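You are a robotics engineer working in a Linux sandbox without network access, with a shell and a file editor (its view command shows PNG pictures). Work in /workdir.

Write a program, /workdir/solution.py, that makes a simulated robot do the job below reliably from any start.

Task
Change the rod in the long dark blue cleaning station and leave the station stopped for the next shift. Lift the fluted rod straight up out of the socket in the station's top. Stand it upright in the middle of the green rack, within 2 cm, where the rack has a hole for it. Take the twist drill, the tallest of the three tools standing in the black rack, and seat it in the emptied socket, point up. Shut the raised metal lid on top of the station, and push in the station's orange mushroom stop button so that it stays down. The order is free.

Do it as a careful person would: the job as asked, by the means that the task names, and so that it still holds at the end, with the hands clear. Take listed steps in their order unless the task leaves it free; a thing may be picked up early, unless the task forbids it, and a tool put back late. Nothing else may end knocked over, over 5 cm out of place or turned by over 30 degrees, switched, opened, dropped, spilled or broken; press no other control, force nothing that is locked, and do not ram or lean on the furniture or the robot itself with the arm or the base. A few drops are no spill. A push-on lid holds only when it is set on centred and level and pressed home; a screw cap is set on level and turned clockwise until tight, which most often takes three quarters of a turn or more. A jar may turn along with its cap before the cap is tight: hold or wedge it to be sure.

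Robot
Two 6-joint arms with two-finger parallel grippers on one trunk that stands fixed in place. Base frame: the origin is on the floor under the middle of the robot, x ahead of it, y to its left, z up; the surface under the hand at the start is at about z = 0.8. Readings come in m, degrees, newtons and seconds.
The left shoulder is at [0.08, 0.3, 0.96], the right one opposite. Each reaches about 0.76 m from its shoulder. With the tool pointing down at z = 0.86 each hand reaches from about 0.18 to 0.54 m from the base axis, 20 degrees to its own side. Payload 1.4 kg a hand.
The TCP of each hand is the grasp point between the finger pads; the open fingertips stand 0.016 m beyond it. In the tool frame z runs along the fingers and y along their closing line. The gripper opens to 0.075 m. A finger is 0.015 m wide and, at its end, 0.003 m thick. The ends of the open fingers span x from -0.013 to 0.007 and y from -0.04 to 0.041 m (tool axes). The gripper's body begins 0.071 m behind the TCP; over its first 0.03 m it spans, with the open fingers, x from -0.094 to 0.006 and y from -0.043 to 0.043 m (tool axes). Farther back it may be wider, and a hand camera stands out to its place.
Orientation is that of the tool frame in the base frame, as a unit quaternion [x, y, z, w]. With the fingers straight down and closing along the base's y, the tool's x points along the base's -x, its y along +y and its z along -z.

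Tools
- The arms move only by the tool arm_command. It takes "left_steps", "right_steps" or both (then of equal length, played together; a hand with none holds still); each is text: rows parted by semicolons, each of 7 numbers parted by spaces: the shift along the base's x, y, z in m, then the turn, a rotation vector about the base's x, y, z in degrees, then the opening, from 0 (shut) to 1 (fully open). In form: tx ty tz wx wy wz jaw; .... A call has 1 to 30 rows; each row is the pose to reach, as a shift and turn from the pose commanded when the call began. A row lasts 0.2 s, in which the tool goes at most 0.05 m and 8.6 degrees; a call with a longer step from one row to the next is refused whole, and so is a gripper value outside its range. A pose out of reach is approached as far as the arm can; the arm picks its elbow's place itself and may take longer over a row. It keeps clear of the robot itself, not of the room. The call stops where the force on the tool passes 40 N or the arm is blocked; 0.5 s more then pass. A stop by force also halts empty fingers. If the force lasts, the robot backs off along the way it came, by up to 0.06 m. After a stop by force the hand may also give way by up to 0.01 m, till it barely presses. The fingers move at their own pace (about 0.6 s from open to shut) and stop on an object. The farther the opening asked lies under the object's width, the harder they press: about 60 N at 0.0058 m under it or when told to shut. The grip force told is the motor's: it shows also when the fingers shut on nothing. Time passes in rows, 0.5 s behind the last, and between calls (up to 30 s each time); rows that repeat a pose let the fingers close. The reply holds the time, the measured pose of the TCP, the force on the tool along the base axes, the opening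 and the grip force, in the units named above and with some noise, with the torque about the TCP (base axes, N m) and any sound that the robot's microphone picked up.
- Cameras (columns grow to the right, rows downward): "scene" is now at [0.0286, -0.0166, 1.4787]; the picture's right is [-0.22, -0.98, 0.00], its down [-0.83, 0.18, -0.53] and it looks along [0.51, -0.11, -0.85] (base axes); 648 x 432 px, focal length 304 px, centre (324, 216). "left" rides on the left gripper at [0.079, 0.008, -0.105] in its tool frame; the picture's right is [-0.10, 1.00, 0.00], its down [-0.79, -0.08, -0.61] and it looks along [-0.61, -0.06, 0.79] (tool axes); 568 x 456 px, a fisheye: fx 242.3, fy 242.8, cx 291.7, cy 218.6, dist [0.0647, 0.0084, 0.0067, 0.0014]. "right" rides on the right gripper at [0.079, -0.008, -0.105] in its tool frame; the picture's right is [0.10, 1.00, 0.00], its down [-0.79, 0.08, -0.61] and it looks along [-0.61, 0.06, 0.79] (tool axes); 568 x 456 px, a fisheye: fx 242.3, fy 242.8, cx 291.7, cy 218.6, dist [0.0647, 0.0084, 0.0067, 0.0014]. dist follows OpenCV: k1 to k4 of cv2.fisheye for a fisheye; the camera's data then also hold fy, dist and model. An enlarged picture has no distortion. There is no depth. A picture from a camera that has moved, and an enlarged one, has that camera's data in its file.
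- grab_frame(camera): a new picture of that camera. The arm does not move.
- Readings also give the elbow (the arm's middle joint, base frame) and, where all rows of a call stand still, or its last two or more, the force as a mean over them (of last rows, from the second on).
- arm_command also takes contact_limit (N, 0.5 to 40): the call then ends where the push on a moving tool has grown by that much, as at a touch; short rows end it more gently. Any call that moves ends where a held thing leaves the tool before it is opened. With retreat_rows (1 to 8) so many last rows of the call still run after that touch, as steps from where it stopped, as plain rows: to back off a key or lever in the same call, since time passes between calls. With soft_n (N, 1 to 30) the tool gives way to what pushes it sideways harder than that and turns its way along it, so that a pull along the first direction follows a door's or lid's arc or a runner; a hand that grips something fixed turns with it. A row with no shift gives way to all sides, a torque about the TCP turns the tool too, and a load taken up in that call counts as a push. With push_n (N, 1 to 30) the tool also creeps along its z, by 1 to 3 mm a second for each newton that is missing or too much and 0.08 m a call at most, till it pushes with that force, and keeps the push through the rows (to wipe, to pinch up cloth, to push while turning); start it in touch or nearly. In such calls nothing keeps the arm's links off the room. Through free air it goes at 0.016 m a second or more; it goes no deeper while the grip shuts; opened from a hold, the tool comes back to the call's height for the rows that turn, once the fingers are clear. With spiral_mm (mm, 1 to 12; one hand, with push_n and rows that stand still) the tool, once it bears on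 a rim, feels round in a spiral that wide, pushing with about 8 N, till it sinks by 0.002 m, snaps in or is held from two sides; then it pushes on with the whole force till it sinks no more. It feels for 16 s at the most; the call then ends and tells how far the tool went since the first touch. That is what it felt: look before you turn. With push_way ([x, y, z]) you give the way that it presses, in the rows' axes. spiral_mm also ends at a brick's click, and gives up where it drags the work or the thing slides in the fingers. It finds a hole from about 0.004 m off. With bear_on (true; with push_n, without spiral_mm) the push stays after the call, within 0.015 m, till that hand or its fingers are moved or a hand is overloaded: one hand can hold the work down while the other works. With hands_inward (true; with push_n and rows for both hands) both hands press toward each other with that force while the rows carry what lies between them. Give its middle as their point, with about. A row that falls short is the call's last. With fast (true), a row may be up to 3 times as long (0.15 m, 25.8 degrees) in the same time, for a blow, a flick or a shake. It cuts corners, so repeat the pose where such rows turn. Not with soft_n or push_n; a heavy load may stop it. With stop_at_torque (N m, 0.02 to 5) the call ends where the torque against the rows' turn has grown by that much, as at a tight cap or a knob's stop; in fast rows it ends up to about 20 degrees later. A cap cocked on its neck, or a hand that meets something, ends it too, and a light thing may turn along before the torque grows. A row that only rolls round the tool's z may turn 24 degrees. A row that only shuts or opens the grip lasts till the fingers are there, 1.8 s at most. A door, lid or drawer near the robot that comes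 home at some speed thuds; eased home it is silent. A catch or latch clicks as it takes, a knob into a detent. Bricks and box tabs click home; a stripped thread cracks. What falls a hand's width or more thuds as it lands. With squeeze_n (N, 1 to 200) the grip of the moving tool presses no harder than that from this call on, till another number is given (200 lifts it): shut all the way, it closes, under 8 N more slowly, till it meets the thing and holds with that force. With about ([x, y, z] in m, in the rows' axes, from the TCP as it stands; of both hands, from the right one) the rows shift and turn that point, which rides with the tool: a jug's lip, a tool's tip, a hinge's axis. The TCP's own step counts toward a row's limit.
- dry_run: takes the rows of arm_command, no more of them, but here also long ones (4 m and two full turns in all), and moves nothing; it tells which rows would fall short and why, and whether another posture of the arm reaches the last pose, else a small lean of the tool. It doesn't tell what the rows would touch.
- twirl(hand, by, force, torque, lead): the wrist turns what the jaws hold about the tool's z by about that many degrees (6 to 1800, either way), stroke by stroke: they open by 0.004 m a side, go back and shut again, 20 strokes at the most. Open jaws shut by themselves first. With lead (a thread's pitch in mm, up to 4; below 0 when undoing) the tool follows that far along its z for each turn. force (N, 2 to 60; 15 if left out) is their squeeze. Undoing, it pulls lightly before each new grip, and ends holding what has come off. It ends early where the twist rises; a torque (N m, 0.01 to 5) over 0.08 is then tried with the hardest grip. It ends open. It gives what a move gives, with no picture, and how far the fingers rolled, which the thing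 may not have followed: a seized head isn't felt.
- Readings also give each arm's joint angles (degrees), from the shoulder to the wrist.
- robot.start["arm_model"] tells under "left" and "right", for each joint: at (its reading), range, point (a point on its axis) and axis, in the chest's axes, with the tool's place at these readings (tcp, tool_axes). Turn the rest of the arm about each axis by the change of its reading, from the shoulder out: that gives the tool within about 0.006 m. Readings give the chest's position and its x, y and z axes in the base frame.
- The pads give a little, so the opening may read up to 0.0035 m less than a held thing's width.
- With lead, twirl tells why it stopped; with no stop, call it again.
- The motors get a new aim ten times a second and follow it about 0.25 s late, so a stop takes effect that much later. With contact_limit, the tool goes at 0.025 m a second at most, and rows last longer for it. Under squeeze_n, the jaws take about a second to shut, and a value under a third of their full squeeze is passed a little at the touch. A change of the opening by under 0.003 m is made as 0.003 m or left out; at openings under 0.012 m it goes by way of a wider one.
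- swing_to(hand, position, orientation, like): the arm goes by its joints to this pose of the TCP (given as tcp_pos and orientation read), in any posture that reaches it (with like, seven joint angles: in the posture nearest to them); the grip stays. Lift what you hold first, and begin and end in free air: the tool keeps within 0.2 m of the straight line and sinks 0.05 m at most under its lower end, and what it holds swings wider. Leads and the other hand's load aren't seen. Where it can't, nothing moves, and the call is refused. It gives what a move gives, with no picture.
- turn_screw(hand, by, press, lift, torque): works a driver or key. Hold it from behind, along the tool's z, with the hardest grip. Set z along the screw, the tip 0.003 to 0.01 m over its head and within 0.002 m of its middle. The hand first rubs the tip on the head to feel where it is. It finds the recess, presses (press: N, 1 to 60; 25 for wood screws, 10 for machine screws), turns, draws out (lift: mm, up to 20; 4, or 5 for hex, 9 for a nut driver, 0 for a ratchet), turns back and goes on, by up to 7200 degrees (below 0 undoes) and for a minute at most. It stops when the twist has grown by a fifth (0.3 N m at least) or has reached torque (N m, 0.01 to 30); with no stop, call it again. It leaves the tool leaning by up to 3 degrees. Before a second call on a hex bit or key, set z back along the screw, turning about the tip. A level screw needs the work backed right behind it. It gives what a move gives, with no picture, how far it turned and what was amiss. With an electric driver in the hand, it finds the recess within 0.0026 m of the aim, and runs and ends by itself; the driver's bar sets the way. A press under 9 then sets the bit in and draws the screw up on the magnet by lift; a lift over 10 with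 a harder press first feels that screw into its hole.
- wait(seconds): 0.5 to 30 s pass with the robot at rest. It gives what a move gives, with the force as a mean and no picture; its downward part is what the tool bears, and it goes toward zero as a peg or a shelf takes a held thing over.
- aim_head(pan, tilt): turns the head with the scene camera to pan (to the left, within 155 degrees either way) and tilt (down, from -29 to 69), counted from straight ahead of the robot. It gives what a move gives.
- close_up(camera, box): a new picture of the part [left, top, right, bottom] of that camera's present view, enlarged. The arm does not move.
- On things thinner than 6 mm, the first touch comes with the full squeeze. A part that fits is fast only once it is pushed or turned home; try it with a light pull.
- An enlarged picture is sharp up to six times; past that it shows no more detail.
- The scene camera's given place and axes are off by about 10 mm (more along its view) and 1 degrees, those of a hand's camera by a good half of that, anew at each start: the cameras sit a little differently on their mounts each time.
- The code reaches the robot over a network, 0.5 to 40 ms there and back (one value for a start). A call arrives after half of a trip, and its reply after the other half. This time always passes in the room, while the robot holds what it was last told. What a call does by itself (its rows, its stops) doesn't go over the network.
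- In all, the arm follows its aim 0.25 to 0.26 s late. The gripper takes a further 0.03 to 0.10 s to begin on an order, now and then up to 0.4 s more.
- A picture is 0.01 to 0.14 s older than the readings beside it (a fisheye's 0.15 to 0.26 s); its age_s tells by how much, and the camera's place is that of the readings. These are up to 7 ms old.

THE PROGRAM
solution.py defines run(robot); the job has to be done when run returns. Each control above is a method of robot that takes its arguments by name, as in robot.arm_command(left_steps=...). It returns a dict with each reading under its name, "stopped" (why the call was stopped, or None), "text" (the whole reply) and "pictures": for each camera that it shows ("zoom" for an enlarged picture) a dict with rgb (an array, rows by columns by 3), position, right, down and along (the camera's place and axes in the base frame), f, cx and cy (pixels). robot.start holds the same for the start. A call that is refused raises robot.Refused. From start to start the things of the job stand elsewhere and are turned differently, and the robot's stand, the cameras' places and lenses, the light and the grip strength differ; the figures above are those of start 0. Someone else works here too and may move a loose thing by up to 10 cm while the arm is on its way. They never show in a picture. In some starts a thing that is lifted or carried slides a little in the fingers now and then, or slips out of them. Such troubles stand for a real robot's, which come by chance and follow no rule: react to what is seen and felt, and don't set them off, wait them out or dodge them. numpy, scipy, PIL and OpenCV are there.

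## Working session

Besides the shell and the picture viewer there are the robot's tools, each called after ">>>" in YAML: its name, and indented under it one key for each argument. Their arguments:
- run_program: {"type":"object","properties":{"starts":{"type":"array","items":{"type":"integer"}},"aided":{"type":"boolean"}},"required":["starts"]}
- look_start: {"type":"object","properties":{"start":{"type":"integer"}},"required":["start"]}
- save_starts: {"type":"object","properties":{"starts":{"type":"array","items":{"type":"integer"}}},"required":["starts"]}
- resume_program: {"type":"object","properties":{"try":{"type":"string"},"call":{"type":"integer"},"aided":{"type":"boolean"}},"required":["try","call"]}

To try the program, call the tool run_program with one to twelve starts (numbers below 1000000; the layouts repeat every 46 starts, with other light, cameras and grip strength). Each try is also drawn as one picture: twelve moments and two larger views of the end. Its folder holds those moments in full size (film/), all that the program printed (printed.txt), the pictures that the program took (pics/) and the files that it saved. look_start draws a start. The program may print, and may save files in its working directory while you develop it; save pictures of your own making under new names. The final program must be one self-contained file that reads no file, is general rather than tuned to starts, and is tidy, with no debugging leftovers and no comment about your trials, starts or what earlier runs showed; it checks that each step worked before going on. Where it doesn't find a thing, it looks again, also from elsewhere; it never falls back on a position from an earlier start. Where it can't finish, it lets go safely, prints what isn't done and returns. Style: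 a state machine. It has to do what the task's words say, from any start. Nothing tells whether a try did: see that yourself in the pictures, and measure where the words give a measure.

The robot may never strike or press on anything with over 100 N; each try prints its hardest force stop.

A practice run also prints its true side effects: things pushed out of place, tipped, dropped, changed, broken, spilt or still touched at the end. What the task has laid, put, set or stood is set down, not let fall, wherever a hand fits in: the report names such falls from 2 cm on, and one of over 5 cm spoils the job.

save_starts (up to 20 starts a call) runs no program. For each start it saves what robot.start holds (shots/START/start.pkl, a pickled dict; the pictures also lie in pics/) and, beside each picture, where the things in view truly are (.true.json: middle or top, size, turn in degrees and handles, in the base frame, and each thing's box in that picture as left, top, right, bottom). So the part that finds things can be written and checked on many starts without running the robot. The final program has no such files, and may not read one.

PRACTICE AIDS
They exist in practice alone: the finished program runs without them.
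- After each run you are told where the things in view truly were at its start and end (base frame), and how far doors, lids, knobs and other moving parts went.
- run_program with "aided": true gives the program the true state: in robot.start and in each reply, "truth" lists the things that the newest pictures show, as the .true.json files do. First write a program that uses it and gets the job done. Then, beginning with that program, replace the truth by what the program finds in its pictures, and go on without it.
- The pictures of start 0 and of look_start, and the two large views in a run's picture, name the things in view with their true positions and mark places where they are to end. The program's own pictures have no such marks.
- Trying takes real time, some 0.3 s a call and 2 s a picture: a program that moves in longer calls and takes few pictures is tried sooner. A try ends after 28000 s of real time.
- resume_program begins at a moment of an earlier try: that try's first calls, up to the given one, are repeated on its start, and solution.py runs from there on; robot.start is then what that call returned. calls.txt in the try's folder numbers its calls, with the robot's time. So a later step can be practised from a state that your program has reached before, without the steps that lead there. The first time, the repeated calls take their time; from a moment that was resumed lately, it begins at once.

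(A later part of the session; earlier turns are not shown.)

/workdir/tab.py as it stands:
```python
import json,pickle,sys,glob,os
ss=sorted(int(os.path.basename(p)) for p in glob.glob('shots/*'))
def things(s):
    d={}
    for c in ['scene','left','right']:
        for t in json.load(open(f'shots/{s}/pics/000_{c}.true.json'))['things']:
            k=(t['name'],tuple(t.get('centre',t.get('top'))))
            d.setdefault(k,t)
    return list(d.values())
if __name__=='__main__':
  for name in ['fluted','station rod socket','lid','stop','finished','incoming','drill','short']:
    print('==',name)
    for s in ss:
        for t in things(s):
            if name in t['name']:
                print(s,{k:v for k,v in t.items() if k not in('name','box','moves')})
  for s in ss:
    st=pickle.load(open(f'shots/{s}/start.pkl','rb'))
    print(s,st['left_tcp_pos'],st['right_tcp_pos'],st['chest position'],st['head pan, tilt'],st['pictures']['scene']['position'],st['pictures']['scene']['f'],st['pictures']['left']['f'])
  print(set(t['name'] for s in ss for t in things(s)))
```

```bash
cd /workdir; cat > tab2.py <<'E'
from tab import *
for s in ss:
    T=things(s)
    def g(n):
        r=[t for t in T if t['name']==n]
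        return r[0] if r else None
    st=pickle.load(open(f'shots/{s}/start.pkl','rb'))
    f=lambda t:'None' if t is None else '%.3f %.3f (%4d)'%(t['centre'][0],t['centre'][1],t.get('yaw',0))
    print('%2d'%s,'rod',f(g('fluted ball-nose rod')),'| green',f(g('finished rod rack')),'| black',f(g('incoming rod rack')),'| drill',f(g('carbide drill')),'| lid',g('demagnetiser lid') and g('demagnetiser lid')['now'],'| L',[round(x,2) for x in st['left_tcp_pos']],'R',[round(x,2) for x in st['right_tcp_pos']])
seen=set()
for s in ss:
    for t in things(s):
        if t['name'] not in seen:
            seen.add(t['name']); print(s,t)
E
python3 tab2.py
```

```text
 0 rod 0.742 0.061 (   0) | green 0.242 0.174 (  -6) | black 0.337 -0.100 (   0) | drill 0.337 -0.119 ( 141) | lid 105.0 | L [0.4, 0.3, 0.89] R [0.4, -0.3, 0.88]
 1 rod 0.742 0.061 (   0) | green 0.280 0.128 (  49) | black 0.366 -0.100 (   0) | drill 0.366 -0.119 ( 141) | lid 105.0 | L [0.39, 0.3, 0.89] R [0.4, -0.3, 0.88]
 2 rod 0.742 0.061 (   0) | green 0.308 0.120 ( 165) | black 0.408 -0.100 (   0) | drill 0.408 -0.119 ( 141) | lid 105.0 | L [0.4, 0.3, 0.89] R [0.4, -0.3, 0.88]
 3 rod 0.742 0.061 (   0) | green 0.291 0.109 (  98) | black 0.358 -0.100 (   0) | drill 0.358 -0.119 ( 141) | lid 105.0 | L [0.4, 0.3, 0.89] R [0.4, -0.3, 0.88]
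 4 rod 0.742 0.261 (   0) | green 0.400 0.257 (  96) | black 0.371 0.100 (   0) | drill 0.371 0.081 ( 141) | lid 105.0 | L [0.4, 0.3, 0.89] R [0.4, -0.3, 0.88]
 5 rod 0.742 0.461 (   0) | green 0.339 0.482 ( -78) | black 0.450 0.264 (   0) | drill 0.450 0.245 ( 141) | lid 105.0 | L [0.4, 0.3, 0.89] R [0.4, -0.3, 0.88]
 6 rod 0.742 0.061 (   0) | green 0.373 0.115 ( 126) | black 0.450 -0.165 (   0) | drill 0.450 -0.184 ( 141) | lid 105.0 | L [0.4, 0.3, 0.89] R [0.4, -0.3, 0.88]
 7 rod 0.742 0.061 (   0) | green 0.254 0.073 ( 105) | black 0.271 -0.100 (   0) | drill 0.271 -0.119 ( 141) | lid 105.0 | L [0.4, 0.3, 0.89] R [0.4, -0.3, 0.88]
 8 rod 0.742 0.311 (   0) | green 0.453 0.308 (  91) | black 0.403 0.150 (   0) | drill 0.403 0.131 ( 141) | lid 105.0 | L [0.4, 0.3, 0.88] R [0.4, -0.3, 0.88]
 9 rod 0.742 0.211 (   0) | green 0.377 0.270 (  25) | black 0.450 -0.023 (   0) | drill 0.450 -0.042 ( 141) | lid 105.0 | L [0.39, 0.3, 0.89] R [0.4, -0.3, 0.88]
10 rod 0.742 0.261 (   0) | green 0.406 0.266 ( 179) | black 0.332 0.100 (   0) | drill 0.332 0.081 ( 141) | lid 105.0 | L [0.4, 0.3, 0.89] R [0.4, -0.3, 0.88]
11 rod 0.742 0.061 (   0) | green 0.349 0.056 ( -98) | black 0.450 -0.165 (   0) | drill 0.450 -0.184 ( 141) | lid 105.0 | L [0.39, 0.3, 0.89] R [0.4, -0.3, 0.88]
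12 rod 0.742 -0.139 (   0) | green 0.274 -0.101 (  97) | black 0.370 -0.294 (   2) | drill 0.371 -0.313 ( 143) | lid 105.0 | L [0.4, 0.3, 0.89] R [0.4, -0.3, 0.88]
13 rod 0.742 0.061 (   0) | green 0.364 0.076 ( 159) | black 0.415 -0.100 (   0) | drill 0.415 -0.119 ( 141) | lid 105.0 | L [0.4, 0.3, 0.89] R [0.4, -0.3, 0.88]
14 rod 0.742 0.161 (   0) | green 0.411 0.106 (  73) | black 0.450 -0.072 (   0) | drill 0.450 -0.091 ( 141) | lid 105.0 | L [0.4, 0.3, 0.89] R [0.4, -0.3, 0.88]
15 rod 0.742 0.061 (   0) | green 0.370 0.223 (  93) | black 0.450 -0.025 (   0) | drill 0.450 -0.044 ( 141) | lid 105.0 | L [0.31, 0.3, 0.89] R [0.4, -0.3, 0.88]
16 rod 0.742 0.061 (   0) | green 0.260 0.119 (-156) | black 0.362 -0.100 (   0) | drill 0.362 -0.119 ( 141) | lid 105.0 | L [0.4, 0.3, 0.89] R [0.4, -0.3, 0.88]
17 rod 0.742 0.061 (   0) | green 0.379 0.089 (  91) | black 0.336 -0.100 (   0) | drill 0.336 -0.119 ( 141) | lid 105.0 | L [0.4, 0.3, 0.89] R [0.4, -0.3, 0.88]
18 rod 0.742 0.061 (   0) | green 0.290 0.156 (-167) | black 0.382 -0.100 (   0) | drill 0.382 -0.119 ( 141) | lid 105.0 | L [0.4, 0.3, 0.89] R [0.39, -0.3, 0.88]
19 rod 0.742 0.161 (   0) | green 0.368 0.171 ( 151) | black 0.450 -0.035 (   0) | drill 0.450 -0.054 ( 141) | lid 105.0 | L [0.4, 0.3, 0.89] R [0.4, -0.3, 0.89]
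20 rod 0.742 0.361 (   0) | green 0.349 0.541 ( -39) | black 0.450 0.275 (   0) | drill 0.450 0.256 ( 141) | lid 105.0 | L [0.4, 0.3, 0.89] R [0.4, -0.3, 0.88]
21 rod 0.742 0.261 (   0) | green 0.455 0.275 ( -93) | black 0.351 0.100 (   0) | drill 0.351 0.081 ( 141) | lid 105.0 | L [0.4, 0.3, 0.89] R [0.4, -0.3, 0.88]
22 rod 0.742 0.461 (   0) | green 0.251 0.564 (  44) | black 0.327 0.300 (   0) | drill 0.327 0.281 ( 141) | lid 105.0 | L [0.4, 0.3, 0.89] R [0.4, -0.3, 0.88]
23 rod 0.742 0.211 (   0) | green 0.326 0.225 (-104) | black 0.287 0.050 (   0) | drill 0.287 0.031 ( 141) | lid 105.0 | L [0.4, 0.3, 0.89] R [0.4, -0.3, 0.88]
24 rod 0.742 0.211 (   0) | green 0.420 0.292 (  90) | black 0.450 0.108 (   0) | drill 0.450 0.089 ( 141) | lid 105.0 | L [0.4, 0.3, 0.89] R [0.4, -0.3, 0.88]
25 rod 0.792 0.311 (   0) | green 0.461 0.315 (  18) | black 0.433 0.150 (   0) | drill 0.433 0.131 ( 141) | lid 105.0 | L [0.4, 0.3, 0.89] R [0.4, -0.3, 0.88]
26 rod 0.742 0.211 (   0) | green 0.401 0.252 ( -72) | black 0.450 0.082 (   0) | drill 0.450 0.063 ( 141) | lid 105.0 | L [0.39, 0.3, 0.89] R [0.39, -0.3, 0.89]
27 rod 0.742 0.061 (   0) | green 0.290 0.073 ( -78) | black 0.259 -0.100 (   0) | drill 0.259 -0.119 ( 141) | lid 105.0 | L [0.4, 0.3, 0.89] R [0.4, -0.3, 0.88]
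28 rod 0.742 0.461 (   0) | green 0.303 0.499 (  22) | black None | drill 0.406 0.281 ( 141) | lid 105.0 | L [0.2, 0.62, 0.89] R [0.4, -0.3, 0.88]
29 rod 0.792 0.311 (   0) | green 0.285 0.329 (  85) | black 0.336 0.150 (   0) | drill 0.336 0.131 ( 141) | lid 105.0 | L [0.4, 0.3, 0.89] R [0.4, -0.3, 0.88]
30 rod 0.742 0.261 (   0) | green 0.378 0.275 ( -14) | black 0.320 0.100 (   0) | drill 0.320 0.081 ( 141) | lid 105.0 | L [0.4, 0.3, 0.89] R [0.4, -0.3, 0.88]
31 rod 0.742 0.061 (   0) | green 0.350 0.069 ( -72) | black 0.278 -0.100 (   0) | drill 0.278 -0.119 ( 141) | lid 105.0 | L [0.4, 0.3, 0.88] R [0.4, -0.3, 0.88]
32 rod 0.742 0.311 (   0) | green 0.406 0.410 ( 172) | black 0.450 0.227 (   0) | drill 0.450 0.208 ( 141) | lid 105.0 | L [0.4, 0.3, 0.89] R [0.4, -0.3, 0.88]
33 rod 0.742 0.311 (   0) | green 0.342 0.294 ( -50) | black 0.450 0.104 (   0) | drill 0.450 0.085 ( 141) | lid 105.0 | L [0.4, 0.3, 0.89] R [0.4, -0.3, 0.88]
34 rod 0.742 0.161 (   0) | green 0.394 0.175 ( -80) | black 0.408 0.000 (   0) | drill 0.408 -0.019 ( 141) | lid 105.0 | L [0.4, 0.3, 0.89] R [0.4, -0.3, 0.88]
35 rod 0.742 0.061 (   0) | green 0.308 0.159 (-128) | black 0.450 -0.055 (   0) | drill 0.450 -0.074 ( 141) | lid 105.0 | L [0.4, 0.3, 0.88] R [0.4, -0.3, 0.88]
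36 rod 0.742 0.061 (   0) | green 0.338 0.073 (-173) | black 0.316 -0.100 (   0) | drill 0.316 -0.119 ( 141) | lid 105.0 | L [0.39, 0.3, 0.89] R [0.4, -0.3, 0.88]
37 rod 0.742 0.061 (   0) | green 0.346 0.170 ( -96) | black 0.450 -0.027 (   0) | drill 0.450 -0.046 ( 141) | lid 105.0 | L [0.4, 0.3, 0.89] R [0.39, -0.3, 0.88]
38 rod 0.742 0.061 (   0) | green 0.328 0.173 (  35) | black 0.418 -0.100 (   0) | drill 0.418 -0.119 ( 141) | lid 105.0 | L [0.4, 0.3, 0.89] R [0.4, -0.3, 0.88]
39 rod 0.742 0.061 (   0) | green 0.350 0.214 (  32) | black 0.450 -0.055 (   0) | drill 0.450 -0.074 ( 141) | lid 105.0 | L [0.4, 0.3, 0.89] R [0.4, -0.3, 0.88]
40 rod 0.742 0.211 (   0) | green 0.389 0.223 ( -15) | black 0.322 0.050 (   0) | drill 0.322 0.031 ( 141) | lid 105.0 | L [0.4, 0.3, 0.89] R [0.4, -0.3, 0.88]
41 rod 0.742 0.061 (   0) | green 0.317 0.081 (-177) | black 0.264 -0.100 (   0) | drill 0.264 -0.119 ( 141) | lid 105.0 | L [0.39, 0.3, 0.89] R [0.4, -0.3, 0.88]
42 rod 0.742 -0.139 (   0) | green 0.258 -0.105 (  61) | black 0.347 -0.300 (   0) | drill 0.347 -0.319 ( 141) | lid 105.0 | L [0.39, 0.3, 0.89] R [0.4, -0.3, 0.89]
43 rod 0.742 0.061 (   0) | green 0.376 0.107 (  28) | black 0.450 -0.144 (   0) | drill 0.450 -0.163 ( 141) | lid 105.0 | L [0.4, 0.3, 0.89] R [0.4, -0.3, 0.88]
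44 rod 0.742 0.311 (   0) | green 0.438 0.323 (-115) | black 0.376 0.150 (   0) | drill 0.376 0.131 ( 141) | lid 105.0 | L [0.4, 0.3, 0.89] R [0.4, -0.3, 0.88]
45 rod 0.742 0.161 (   0) | green 0.341 0.157 (  76) | black 0.450 -0.070 (   0) | drill 0.450 -0.089 ( 141) | lid 105.0 | L [0.4, 0.3, 0.88] R [0.4, -0.3, 0.88]
0 {'name': 'fluted ball-nose rod', 'centre': [0.742, 0.061, 0.906], 'size': [0.01, 0.01, 0.1], 'yaw': 0.0, 'tilt': 0, 'foot_top_z': [0.856, 0.956], 'box': [235, 96, 245, 122]}
0 {'name': 'finished rod rack', 'centre': [0.242, 0.174, 0.817], 'size': [0.116, 0.116, 0.034], 'yaw': -6.0, 'tilt': 0, 'foot_top_z': [0.8, 0.834], 'box': [183, 275, 244, 339]}
0 {'name': 'carbide drill', 'centre': [0.337, -0.119, 0.852], 'size': [0.01, 0.01, 0.089], 'yaw': 141.0, 'tilt': 0, 'foot_top_z': [0.808, 0.897], 'box': [335, 224, 340, 240]}
0 {'name': 'station rod socket', 'top': [0.742, 0.061, 0.856], 'size': [0.011, 0.011], 'yaw': 0.0}
0 {'name': 'demagnetiser lid', 'centre': [0.764, 0.01, 0.946], 'handles': [[0.764, 0.035, 1.014]], 'moves': 'turns', 'axis': [-1.0, 0.0, 0.0], 'pivot': [0.725, -0.004, 0.878], 'now': 105.0, 'shut_open': [0.0, 105.0], 'box': [239, 57, 267, 121]}
0 {'name': 'station emergency stop', 'centre': [0.696, -0.337, 0.899], 'handles': [[0.696, -0.337, 0.904]], 'moves': 'slides', 'axis': [0.0, 0.0, -1.0], 'now': 0.0, 'shut_open': [0.0, 0.006], 'box': [374, 98, 389, 111]}
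0 {'name': 'thick end mill', 'centre': [0.422, 0.348, 0.81], 'size': [0.012, 0.012, 0.083], 'yaw': -90.0, 'tilt': 90, 'foot_top_z': [0.803, 0.817], 'box': [135, 233, 144, 266]}
0 {'name': 'red rod tray', 'centre': [0.422, 0.36, 0.808], 'size': [0.135, 0.112, 0.016], 'yaw': 0.0, 'tilt': 0, 'foot_top_z': [0.8, 0.816], 'box': [105, 223, 161, 282]}
0 {'name': 'green rod tray', 'centre': [0.422, 0.22, 0.808], 'size': [0.135, 0.112, 0.016], 'yaw': 0.0, 'tilt': 0, 'foot_top_z': [0.8, 0.816], 'box': [169, 211, 220, 269]}
0 {'name': 'grey rod tray', 'centre': [0.535, -0.32, 0.808], 'size': [0.135, 0.112, 0.016], 'yaw': 0.0, 'tilt': 0, 'foot_top_z': [0.8, 0.816], 'box': [363, 151, 415, 192]}
0 {'name': 'carbide rod blank', 'centre': [0.535, -0.358, 0.809], 'size': [0.01, 0.01, 0.1], 'yaw': -90.0, 'tilt': 90, 'foot_top_z': [0.803, 0.815]}
0 {'name': 'short end mill', 'centre': [0.375, -0.119, 0.844], 'size': [0.01, 0.01, 0.072], 'yaw': -125.0, 'tilt': 0, 'foot_top_z': [0.808, 0.88], 'box': [331, 213, 336, 227]}
0 {'name': 'incoming rod rack', 'centre': [0.337, -0.1, 0.817], 'size': [0.116, 0.154, 0.034], 'yaw': 0.0, 'tilt': 0, 'foot_top_z': [0.8, 0.834], 'box': [294, 214, 367, 274]}
4 {'name': 'packing tube', 'centre': [0.5, -0.665, 0.85], 'size': [0.019, 0.019, 0.088], 'yaw': 0.0, 'tilt': 0, 'foot_top_z': [0.806, 0.894]}
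5 {'name': 'tube cap', 'centre': [0.5, -0.465, 0.901], 'size': [0.026, 0.026, 0.028], 'yaw': 0.0, 'tilt': 0, 'foot_top_z': [0.887, 0.915], 'box': [628, 369, 648, 387]}
5 {'name': 'tube stand', 'centre': [0.55, -0.465, 0.82], 'size': [0.14, 0.04, 0.04], 'yaw': 0.0, 'tilt': 0, 'foot_top_z': [0.8, 0.84], 'box': [596, 346, 629, 403]}
6 {'name': 'blow button', 'centre': [0.761, -0.372, 0.882], 'handles': [[0.761, -0.372, 0.886]], 'moves': 'slides', 'axis': [0.0, 0.0, -1.0], 'now': -0.0, 'shut_open': [0.0, 0.004]}
14 {'name': 'stop button', 'centre': [0.757, -0.211, 0.882], 'handles': [[0.757, -0.211, 0.886]], 'moves': 'slides', 'axis': [0.0, 0.0, -1.0], 'now': -0.0, 'shut_open': [0.0, 0.004]}
21 {'name': 'gauge lifting lever', 'centre': [0.675, -0.56, 0.876], 'handles': [[0.66, -0.56, 0.88]], 'moves': 'slides', 'axis': [0.0, 0.0, 1.0], 'now': -0.0, 'shut_open': [0.0, 0.022]}
```

```bash
cd /workdir; cat > solution.py <<'E'
import numpy as np, os, time
def px(p,X):
    d=np.array(X)-p['position']
    z=d@p['along']
    return p['cx']+p['f']*(d@p['right'])/z, p['cy']+p['f']*(d@p['down'])/z
def run(robot):
    print(os.getcwd(), os.listdir('.'), [m for m in dir(robot) if not m.startswith('_')])
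    p=robot.start['pictures']['scene']
    for X,h in [((0.742,0.03,0.93),54),((0.72,-0.337,0.89),54),((0.242,0.174,0.83),54),((0.337,-0.1,0.84),54),((0.40,-0.3,0.95),81),((0.742,0.061,0.9),27)]:
        u,v=px(p,X)
        t=time.time()
        r=robot.close_up(camera='scene',box=[int(u-h),int(v-h*2/3),int(u+h),int(v+h*2/3)])
        print(time.time()-t,r['text'],{k:(v if k!='rgb' else v.shape) for k,v in r['pictures']['zoom'].items()}, list(r))
    r=robot.close_up(camera='left',box=[180,150,400,330])
    print(r['text'],{k:(v if k!='rgb' else v.shape) for k,v in r['pictures']['zoom'].items()})
    r=robot.arm_command(left_steps='0 0 0.04 0 0 0 1; 0 0 0.08 0 0 0 1;0 0 0.12 0 0 0 1')
    print(r['text'],list(r), list(r.get('pictures',{})))
    r=robot.dry_run(left_steps='0.3 0 0 0 -70 0 1')
    print(r['text'],list(r))
    r=robot.aim_head(pan=40,tilt=55)
    print(r['text'],list(r), list(r.get('pictures',{})))
    r=robot.grab_frame(camera='scene')
    print(r['text'],list(r), list(r.get('pictures',{})))
    r=robot.wait(seconds=1)
    print(r['text'],list(r))
E
```

```text
(no output)
```

>>> run_program:
  starts: [0]
  aided: true

```text
start 0: the program ran to its end; ended at 4 s after 12 calls; force stops 0; side effects: none; picture: runs/004_start0/film.png
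truly, at the start (base frame, m): fluted ball-nose rod middle [0.742, 0.061, 0.906], turned 0.0 degrees; finished rod rack middle [0.242, 0.174, 0.817], turned -6.0 degrees; carbide drill middle [0.337, -0.119, 0.852], turned 141.0 degrees; station rod socket top [0.742, 0.061, 0.856], turned 0.0 degrees; demagnetiser lid middle [0.764, 0.01, 0.946], turned to 105.0 degrees (shut 0.0, open 105.0); station emergency stop middle [0.696, -0.337, 0.899], slid to 0.0 (shut 0.0, open 0.006); thick end mill middle [0.422, 0.348, 0.81], turned -90.0 degrees; red rod tray middle [0.422, 0.36, 0.808], turned 0.0 degrees; green rod tray middle [0.422, 0.22, 0.808], turned 0.0 degrees; grey rod tray middle [0.535, -0.32, 0.808], turned 0.0 degrees; carbide rod blank middle [0.535, -0.358, 0.809], turned -90.0 degrees; short end mill middle [0.375, -0.119, 0.844], turned -125.0 degrees; short end mill middle [0.276, 0.133, 0.844], turned -6.0 degrees; incoming rod rack middle [0.337, -0.1, 0.817], turned 0.0 degrees; short end mill middle [0.299, -0.081, 0.844], turned 47.0 degrees
truly, at the end (base frame, m): fluted ball-nose rod middle [0.742, 0.061, 0.906], turned 0.0 degrees; finished rod rack middle [0.242, 0.174, 0.817], turned -6.0 degrees; carbide drill middle [0.337, -0.119, 0.852], turned 141.0 degrees; station rod socket top [0.742, 0.061, 0.856], turned 0.0 degrees; demagnetiser lid middle [0.764, 0.01, 0.946], turned to 105.0 degrees (shut 0.0, open 105.0); station emergency stop middle [0.696, -0.337, 0.899], slid to 0.0 (shut 0.0, open 0.006); grey rod tray middle [0.535, -0.32, 0.808], turned 0.0 degrees; carbide rod blank middle [0.535, -0.358, 0.809], turned -90.0 degrees; short end mill middle [0.375, -0.119, 0.844], turned -125.0 degrees; thick end mill middle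 [0.422, 0.348, 0.81], turned -90.0 degrees; red rod tray middle [0.422, 0.36, 0.808], turned 0.0 degrees; green rod tray middle [0.422, 0.22, 0.808], turned 0.0 degrees; incoming rod rack middle [0.337, -0.1, 0.817], turned 0.0 degrees; short end mill middle [0.299, -0.081, 0.844], turned 47.0 degrees; short end mill middle [0.276, 0.133, 0.844], turned -6.0 degrees
truly, parts that move: demagnetiser lid turns from 0 (shut) to 105 (open) degrees: 105 at the start, 105 to 105 on the way, 105 at the end; station emergency stop slides from 0 (shut) to 6 (open) mm: 0 at the start, 0 to 0 on the way, 0 at the end; stop button slides from 0 (shut) to 4 (open) mm: -0 at the start, -0 to -0 on the way, -0 at the end
]
clock: 2.9
left_tcp_pos: [0.3977, 0.3027, 1.0043]
left_orientation: [0.001, 1.0, 0.003, 0.004]
left_ft_force: [-3.2, 1.0, -2.7]
left_wrist_torque: [-0.01, -0.08, 0.01]
left_grip_width: 0.075
left_finger_force: 0.0
left_joint angles: [-0.3, 25.0, 0.0, 68.3, 86.2, 90.3, -0.3]
left_elbow: [0.192, 0.3011, 1.199]
right_tcp_pos: [0.3962, -0.3004, 0.8843]
right_orientation: [-0.001, 1.0, 0.003, -0.002]
right_ft_force: [0.2, -0.1, 0.5]
right_wrist_torque: [0.02, -0.02, 0.0]
right_grip_width: 0.075
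right_finger_force: 0.1
right_joint angles: [-0.2, 26.8, 0.0, 93.4, 60.0, 89.7, -0.3]
right_elbow: [0.199, -0.3, 1.1959]
chest position: [0.0001, 0.0001, 0.9601]
chest axes: [[1.0, 0.0, 0.0], [0.0, 1.0, 0.0], [0.0, 0.0, 1.0]]
head pan, tilt: [39.9, 55.0] ['stopped', 'text', 'clock', 'left_tcp_pos', 'left_orientation', 'left_ft_force', 'left_wrist_torque', 'left_grip_width', 'left_finger_force', 'left_joint angles', 'left_elbow', 'right_tcp_pos', 'right_orientation', 'right_ft_force', 'right_wrist_torque', 'right_grip_width', 'right_finger_force', 'right_joint angles', 'right_elbow', 'chest position', 'chest axes', 'head pan, tilt', 'truth', 'pictures'] []
taken ['stopped', 'text', 'taken', 'truth', 'pictures'] ['scene']
clock: 4.4
left_tcp_pos: [0.3977, 0.3027, 1.0043]
left_orientation: [0.001, 1.0, 0.003, 0.004]
left_ft_force: [-3.3, 0.2, -3.2]
left_mean force: [-3.69, 0.06, -2.14]
left_wrist_torque: [-0.02, -0.08, 0.01]
left_grip_width: 0.075
left_finger_force: 0.1
left_joint angles: [-0.3, 25.0, 0.0, 68.3, 86.2, 90.3, -0.3]
left_elbow: [0.192, 0.3011, 1.199]
right_tcp_pos: [0.3962, -0.3004, 0.8843]
right_orientation: [-0.001, 1.0, 0.003, -0.002]
right_ft_force: [-0.4, -0.3, 0.4]
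right_mean force: [-0.14, 0.1, -0.01]
right_wrist_torque: [0.02, -0.03, 0.03]
right_grip_width: 0.075
right_finger_force: 0.1
right_joint angles: [-0.2, 26.8, 0.0, 93.4, 60.0, 89.7, -0.3]
right_elbow: [0.199, -0.3, 1.1959]
chest position: [0.0001, 0.0001, 0.9601]
chest axes: [[1.0, 0.0, 0.0], [0.0, 1.0, 0.0], [0.0, 0.0, 1.0]]
head pan, tilt: [40.0, 55.0] ['stopped', 'text', 'clock', 'left_tcp_pos', 'left_orientation', 'left_ft_force', 'left_mean force', 'left_wrist_torque', 'left_grip_width', 'left_finger_force', 'left_joint angles', 'left_elbow', 'right_tcp_pos', 'right_orientation', 'right_ft_force', 'right_mean force', 'right_wrist_torque', 'right_grip_width', 'right_finger_force', 'right_joint angles', 'right_elbow', 'chest position', 'chest axes', 'head pan, tilt', 'truth', 'pictures']
```

```bash
cd /workdir; ls -R runs/004_start0; cat runs/004_start0/calls.txt; head -c 5000 runs/004_start0/printed.txt; grep -n -A6 -i "row" runs/004_start0/printed.txt | head -40
```

```text
runs/004_start0:
calls.txt
film
film.png
pics
printed.txt
solution.py

runs/004_start0/film:
00_0s.png
01_0s.png
02_0s.png
03_3s.png
04_3s.png
05_3s.png
06_3s.png
07_3s.png
08_3s.png
09_4s.png
10_4s.png
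11_4s.png

runs/004_start0/pics:
000_left.json
000_left.png
000_right.json
000_right.png
000_scene.json
000_scene.png
001_zoom.json
001_zoom.png
002_zoom.json
002_zoom.png
003_zoom.json
003_zoom.png
004_zoom.json
004_zoom.png
005_zoom.json
005_zoom.png
006_zoom.json
006_zoom.png
007_zoom.json
007_zoom.png
011_scene.json
011_scene.png
1 0.0 s close_up
2 0.1 s close_up
3 0.1 s close_up
4 0.1 s close_up
5 0.1 s close_up
6 0.1 s close_up
7 0.1 s close_up
8 1.3 s arm_command
9 1.3 s dry_run
10 2.9 s aim_head
11 2.9 s grab_frame
12 4.4 s wait
/workdir/runs/004_start0 ['.link', 'solution.py', 'printed.txt', 'pics'] ['Refused', 'start']
1.0699400901794434 6.00 times; it has an f, cx and cy of its own {'position': array([ 0.0286, -0.0166,  1.4787]), 'right': array([-0.2169, -0.9762,  0.    ]), 'down': array([-0.8307,  0.1846, -0.5252]), 'along': array([ 0.5127, -0.1139, -0.851 ]), 'f': 1826.1, 'cx': 768.0, 'cy': 870.0, 'age_s': 0.025, 'rgb': (432, 648, 3)} ['stopped', 'text', '6.00 times; it has an f, cx and cy of its own', 'truth', 'pictures']
0.7102477550506592 6.00 times; it has an f, cx and cy of its own {'position': array([ 0.0286, -0.0166,  1.4787]), 'right': array([-0.2169, -0.9762,  0.    ]), 'down': array([-0.8307,  0.1846, -0.5252]), 'along': array([ 0.5127, -0.1139, -0.851 ]), 'f': 1826.1, 'cx': -6.0, 'cy': 882.0, 'age_s': 0.045, 'rgb': (432, 648, 3)} ['stopped', 'text', '6.00 times; it has an f, cx and cy of its own', 'truth', 'pictures']
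0.5336887836456299 6.00 times; it has an f, cx and cy of its own {'position': array([ 0.0286, -0.0166,  1.4787]), 'right': array([-0.2169, -0.9762,  0.    ]), 'down': array([-0.8307,  0.1846, -0.5252]), 'along': array([ 0.5127, -0.1139, -0.851 ]), 'f': 1826.1, 'cx': 990.0, 'cy': -348.0, 'age_s': 0.032, 'rgb': (432, 648, 3)} ['stopped', 'text', '6.00 times; it has an f, cx and cy of its own', 'truth', 'pictures']
0.5441288948059082 6.00 times; it has an f, cx and cy of its own {'position': array([ 0.0286, -0.0166,  1.4787]), 'right': array([-0.2169, -0.9762,  0.    ]), 'down': array([-0.8307,  0.1846, -0.5252]), 'along': array([ 0.5127, -0.1139, -0.851 ]), 'f': 1826.1, 'cx': 288.0, 'cy': 54.0, 'age_s': 0.019, 'rgb': (432, 648, 3)} ['stopped', 'text', '6.00 times; it has an f, cx and cy of its own', 'truth', 'pictures']
0.5571374893188477 4.00 times; it has an f, cx and cy of its own {'position': array([ 0.0286, -0.0166,  1.4787]), 'right': array([-0.2169, -0.9762,  0.    ]), 'down': array([-0.8307,  0.1846, -0.5252]), 'along': array([ 0.5127, -0.1139, -0.851 ]), 'f': 1217.4, 'cx': -28.0, 'cy': 368.0, 'age_s': 0.029, 'rgb': (432, 648, 3)} ['stopped', 'text', '4.00 times; it has an f, cx and cy of its own', 'truth', 'pictures']
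0.48522043228149414 12.00 times; it has an f, cx and cy of its own {'position': array([ 0.0286, -0.0166,  1.4787]), 'right': array([-0.2169, -0.9762,  0.    ]), 'down': array([-0.8307,  0.1846, -0.5252]), 'along': array([ 0.5127, -0.1139, -0.851 ]), 'f': 3652.3, 'cx': 1320.0, 'cy': 1404.0, 'age_s': 0.016, 'rgb': (432, 648, 3)} ['stopped', 'text', '12.00 times; it has an f, cx and cy of its own', 'truth', 'pictures']
2.29 times; it has an f, cx and cy of its own {'position': array([0.3176, 0.3101, 0.99  ]), 'right': array([0.0985, 0.9951, 0.007 ]), 'down': array([ 0.7823, -0.0817,  0.6175]), 'along': array([ 0.6149, -0.0553, -0.7866]), 'f': 555.7, 'cx': 288.9, 'cy': 225.2, 'age_s': 0.249, 'rgb': (568, 568, 3)}
clock: 1.3
left_tcp_pos: [0.3978, 0.3035, 1.0043]
left_orientation: [0.0, 1.0, 0.003, 0.004]
left_ft_force: [-3.9, -0.4, -2.4]
left_wrist_torque: [-0.02, -0.07, 0.0]
left_grip_width: 0.075
left_finger_force: 0.0
left_joint angles: [-0.4, 25.0, 0.0, 68.4, 86.1, 90.3, -0.4]
left_elbow: [0.192, 0.3011, 1.199]
right_tcp_pos: [0.3962, -0.3003, 0.8843]
right_orientation: [-0.001, 1.0, 0.003, -0.002]
right_ft_force: [-0.2, 0.1, 0.1]
right_wrist_torque: [-0.02, -0.03, 0.02]
right_grip_width: 0.075
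right_finger_force: 0.0
right_joint angles: [-0.2, 26.8, 0.0, 93.4, 60.0, 89.7, -0.3]
right_elbow: [0.199, -0.3, 1.1959]
left joints allow a turn about the tool's z of: [120.0, -120.0]
chest position: [0.0001, 0.0001, 0.9601]
chest axes: [[1.0, 0.0, 0.0], [0.0, 1.0, 0.0], [0.0, 0.0, 1.0]]
head pan, tilt: [-12.5, 58.3] ['stopped', 'text', 'clock', 'left_tcp_pos', 'left_orientation', 'left_ft_force', 'left_wrist_torque', 'left_grip_width', 'left_finger_force', 'left_joint angles', 'left_elbow', 'right_tcp_pos', 'right_orientation', 'right_ft_force', 'right_wrist_torque', 'right_grip_width', 'right_finger_force', 'right_joint angles', 'right_elbow', "left joints allow a turn about the tool's z of", 'chest position', 'chest axes', 'head pan, tilt', 'truth', 'pictures'] []
every row is in reach ['stopped', 'text', 'every row is in reach', 'truth', 'pictures']
clock: 2.9
left_tcp_pos: [0.3977, 0.3027, 1.0043]
left_orientation: [0.001, 1.0, 0.003, 0.004]
left_ft_force: [-3.2, 1.0, -2.7]
left_wrist_torque: [-0.01, -0.08, 0.01]
left_grip_width: 0.075
left_finger_force: 0.0
left_joint angles: [-0.3, 25.0, 0.0, 68.3, 86.2, 90.3, -0.3]
left_elbow: [0.192, 0.3011, 1.199]
right_tcp_pos: [0.3962, -0.3004, 0.8843]
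right_orientation: [-0.001, 1.0, 0.003, -0.002]
right_ft_force: [0.2, -0.1, 0.5]
right_wrist_torque: [0.02, -0.02, 0.0]
right_grip_width: 0.075
right_finger_force: 0.1
right_joint angles: [-0.2, 26.8, 0.0, 93.4, 60.0, 89.7, -0.3]
right_elbow: [0.199, -0.3, 1.1959]
chest position: [0.0001, 0.0001, 0.9601]
chest axes: [[1.0, 0.0, 0.0], [0.0, 1.0, 0.0], [0.0, 0.0, 1.0]]
head pan, tilt: [39.9, 55.0] [30:every row is in reach ['stopped', 'text', 'every row is in reach', 'truth', 'pictures']
31-clock: 2.9
32-left_tcp_pos: [0.3977, 0.3027, 1.0043]
33-left_orientation: [0.001, 1.0, 0.003, 0.004]
34-left_ft_force: [-3.2, 1.0, -2.7]
35-left_wrist_torque: [-0.01, -0.08, 0.01]
36-left_grip_width: 0.075
```

```bash
cd /workdir; cat > mont.py <<'E'
import cv2,numpy as np,sys
def mont(files,out,cols=2,scale=1.0):
    ims=[cv2.imread(f) if isinstance(f,str) else f for f in files]
    ims=[cv2.resize(i,None,fx=scale,fy=scale,interpolation=cv2.INTER_AREA if scale<1 else cv2.INTER_CUBIC) if scale!=1 else i for i in ims]
    h=max(i.shape[0] for i in ims); w=max(i.shape[1] for i in ims)
    rows=(len(ims)+cols-1)//cols
    M=np.zeros((rows*h,cols*w,3),np.uint8)
    for k,i in enumerate(ims):
        M[k//cols*h:k//cols*h+i.shape[0],k%cols*w:k%cols*w+i.shape[1]]=i
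    cv2.imwrite(out,M)
if __name__=='__main__':
    mont(sys.argv[4:],sys.argv[1],int(sys.argv[2]),float(sys.argv[3]))
E
python3 mont.py pics/m.png 2 1 runs/004_start0/pics/00[1-6]_zoom.png
```

```text
(no output)
```

View /workdir/pics/m.png

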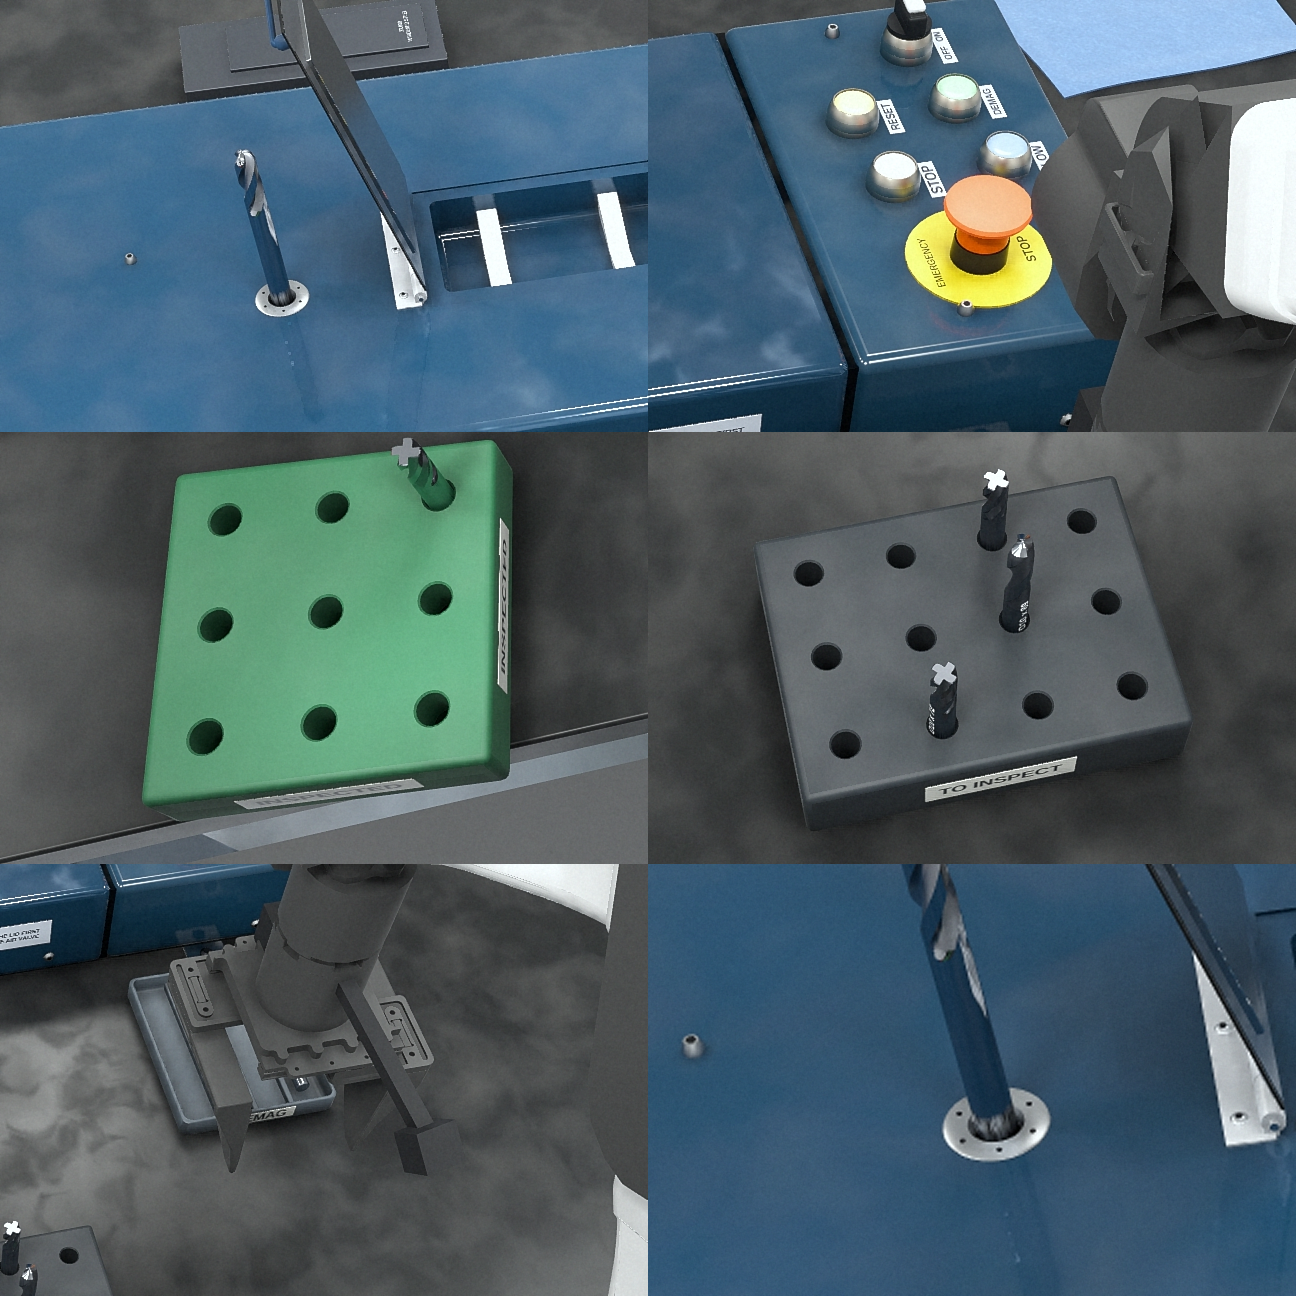

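View /workdir/runs/004_start0/film.png

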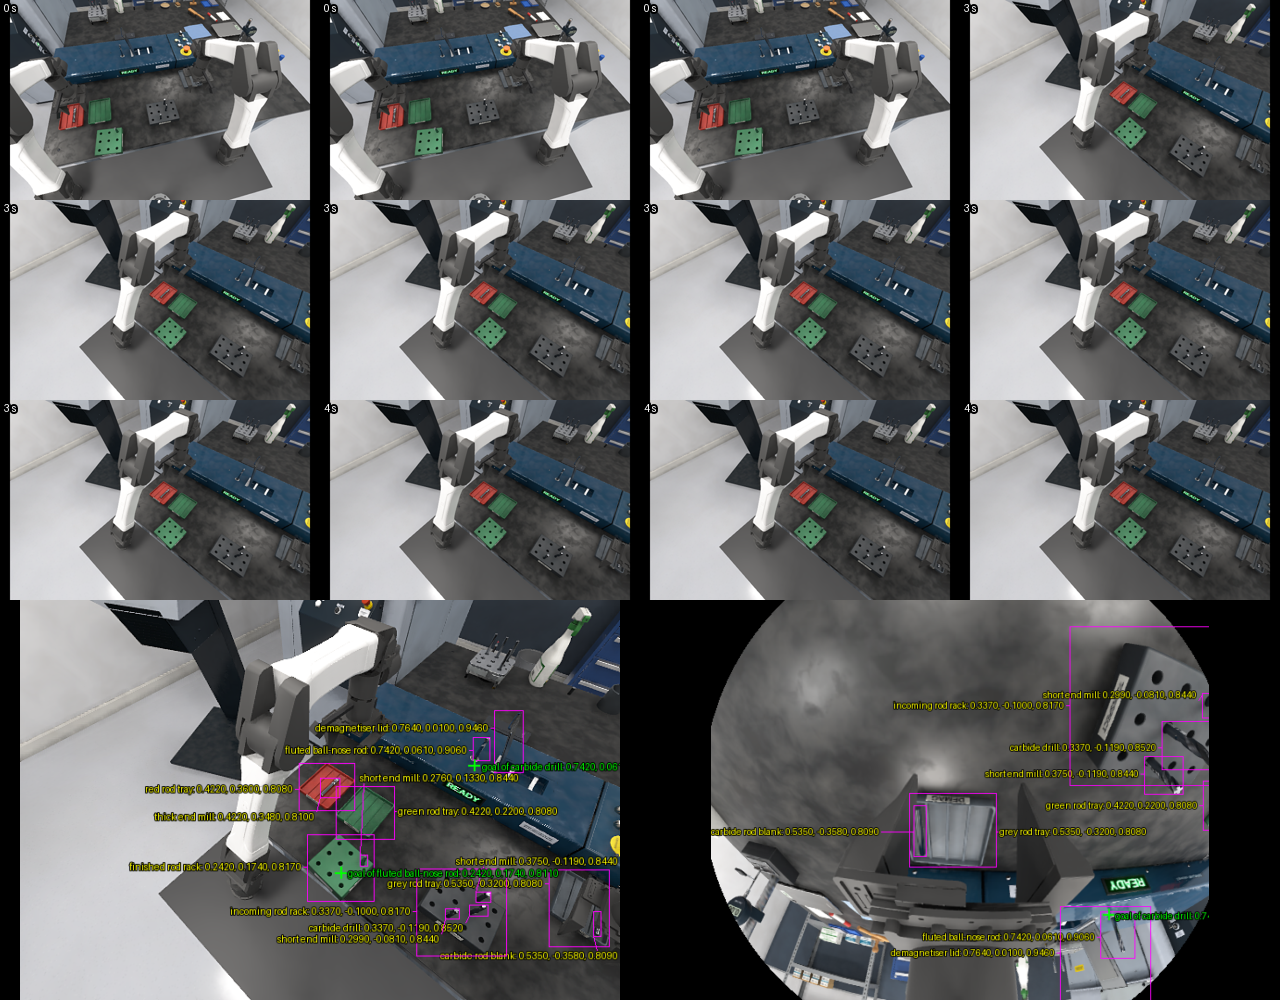

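```bash
cd /workdir; cat > kin.py <<'E'
import numpy as np, pickle
from scipy.spatial.transform import Rotation as Rot
def rotv(v): return Rot.from_rotvec(v).as_matrix()
class Model:
    def __init__(s,m,chest):
        k=[0,1,3,4,5,6]
        s.at=np.radians(np.array(m['at'])[k]); s.rng=np.radians(np.array(m['range'])[k])
        s.pt=np.array(m['point'])[k]+chest; s.ax=np.array(m['axis'])[k]
        s.ax/=np.linalg.norm(s.ax,axis=1)[:,None]
        s.tcp=np.array(m['tcp'])+chest
        s.R=Rot.from_matrix(np.array(m['tool_axes']).T).as_matrix()
    def chain(s,q):
        R=np.eye(3);t=np.zeros(3);P=[];A=[]
        for i in range(6):
            P.append(R@s.pt[i]+t);A.append(R@s.ax[i])
            r=rotv(s.ax[i]*(q[i]-s.at[i]))
            t=t+R@(s.pt[i]-r@s.pt[i]);R=R@r
        return R@s.tcp+t,R@s.R,np.array(P),np.array(A)
    def ik(s,p,R,q,it=60):
        q=q.copy()
        for _ in range(it):
            x,Rc,P,A=s.chain(q)
            e=np.r_[p-x,0.2*Rot.from_matrix(R@Rc.T).as_rotvec()]
            if np.linalg.norm(e)<1e-5: return q,True
            J=np.vstack([np.cross(A,x-P).T,0.2*A.T])
            d=np.linalg.solve(J.T@J+1e-4*np.eye(6),J.T@e)
            d*=min(1,0.4/np.abs(d).max())
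            q=np.clip(q+d,s.rng[:,0],s.rng[:,1])
        return q,np.linalg.norm(e)<3e-4
def pose(head,pitch):
    h,f=np.radians([head,pitch])
    z=np.array([np.cos(h)*np.cos(f),np.sin(h)*np.cos(f),-np.sin(f)]);y=np.array([-np.sin(h),np.cos(h),0])
    return np.array([np.cross(y,z),y,z]).T
def load(s):
    st=pickle.load(open(f'/workdir/shots/{s}/start.pkl','rb'))
    return st,{h:Model(st['arm_model'][h],np.array(st['chest position'])) for h in('left','right')}
if __name__=='__main__':
    np.set_printoptions(precision=4,suppress=True,linewidth=150)
    for s in (0,28):
      st,M=load(s)
      for h in M:
        m=M[h]
        x,R,P,A=m.chain(np.radians([0,0,0,0,90,0]));print(h,x,'\n',R,'\n',P,'\n',A)
E
python3 kin.py
```

```text
left [0.0642 0.3001 1.7094] 
 [[ 1.     -0.     -0.0001]
 [ 0.      1.     -0.0001]
 [ 0.0001  0.0001  1.    ]] 
 [[ 0.0601  0.3001  0.9192]
 [ 0.0801  0.3     0.9601]
 [ 0.0802  0.3     1.2241]
 [ 0.0201  0.3001  1.4691]
 [-0.0194  0.3001  1.543 ]
 [ 0.0202  0.3001  1.5784]] 
 [[ 0.      0.     -1.    ]
 [-0.0001  1.      0.    ]
 [-0.0001  1.      0.    ]
 [-0.0001  1.     -0.    ]
 [-1.     -0.0001 -0.0001]
 [ 0.0001  0.0001 -1.    ]]
right [ 0.0642 -0.2999  1.7093] 
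 [[ 1.      0.0001  0.0001]
 [-0.0001  1.      0.    ]
 [-0.0001 -0.      1.    ]] 
 [[ 0.0601 -0.2999  0.9192]
 [ 0.0801 -0.2998  0.9601]
 [ 0.0801 -0.2999  1.2241]
 [ 0.0202 -0.2999  1.4691]
 [-0.0194 -0.2999  1.543 ]
 [ 0.0202 -0.2999  1.5784]] 
 [[ 0.      0.      1.    ]
 [ 0.0001  1.      0.    ]
 [ 0.0001  1.     -0.    ]
 [ 0.0001  1.     -0.    ]
 [ 1.     -0.0001 -0.0001]
 [ 0.0002  0.0001  1.    ]]
left [0.0642 0.2998 1.7094] 
 [[ 1.     -0.      0.0001]
 [ 0.      1.     -0.    ]
 [-0.0001  0.      1.    ]] 
 [[ 0.0601  0.2998  0.9192]
 [ 0.0801  0.2998  0.9601]
 [ 0.0801  0.2998  1.2241]
 [ 0.0201  0.2998  1.4692]
 [-0.0193  0.2997  1.5432]
 [ 0.0202  0.2998  1.5785]] 
 [[ 0.      0.     -1.    ]
 [-0.0001  1.      0.    ]
 [-0.0001  1.      0.    ]
 [-0.0001  1.      0.    ]
 [-1.     -0.0001  0.0001]
 [-0.      0.     -1.    ]]
right [ 0.064  -0.3002  1.7094] 
 [[ 1.     -0.0001 -0.0002]
 [ 0.0001  1.     -0.    ]
 [ 0.0002  0.      1.    ]] 
 [[ 0.0601 -0.3002  0.9192]
 [ 0.0801 -0.3002  0.9601]
 [ 0.0801 -0.3002  1.2241]
 [ 0.0201 -0.3002  1.4691]
 [-0.0194 -0.3002  1.543 ]
 [ 0.0201 -0.3002  1.5784]] 
 [[ 0.      0.      1.    ]
 [-0.      1.      0.    ]
 [-0.      1.      0.    ]
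 [-0.      1.      0.    ]
 [ 1.      0.      0.0001]
 [-0.0002 -0.      1.    ]]
```

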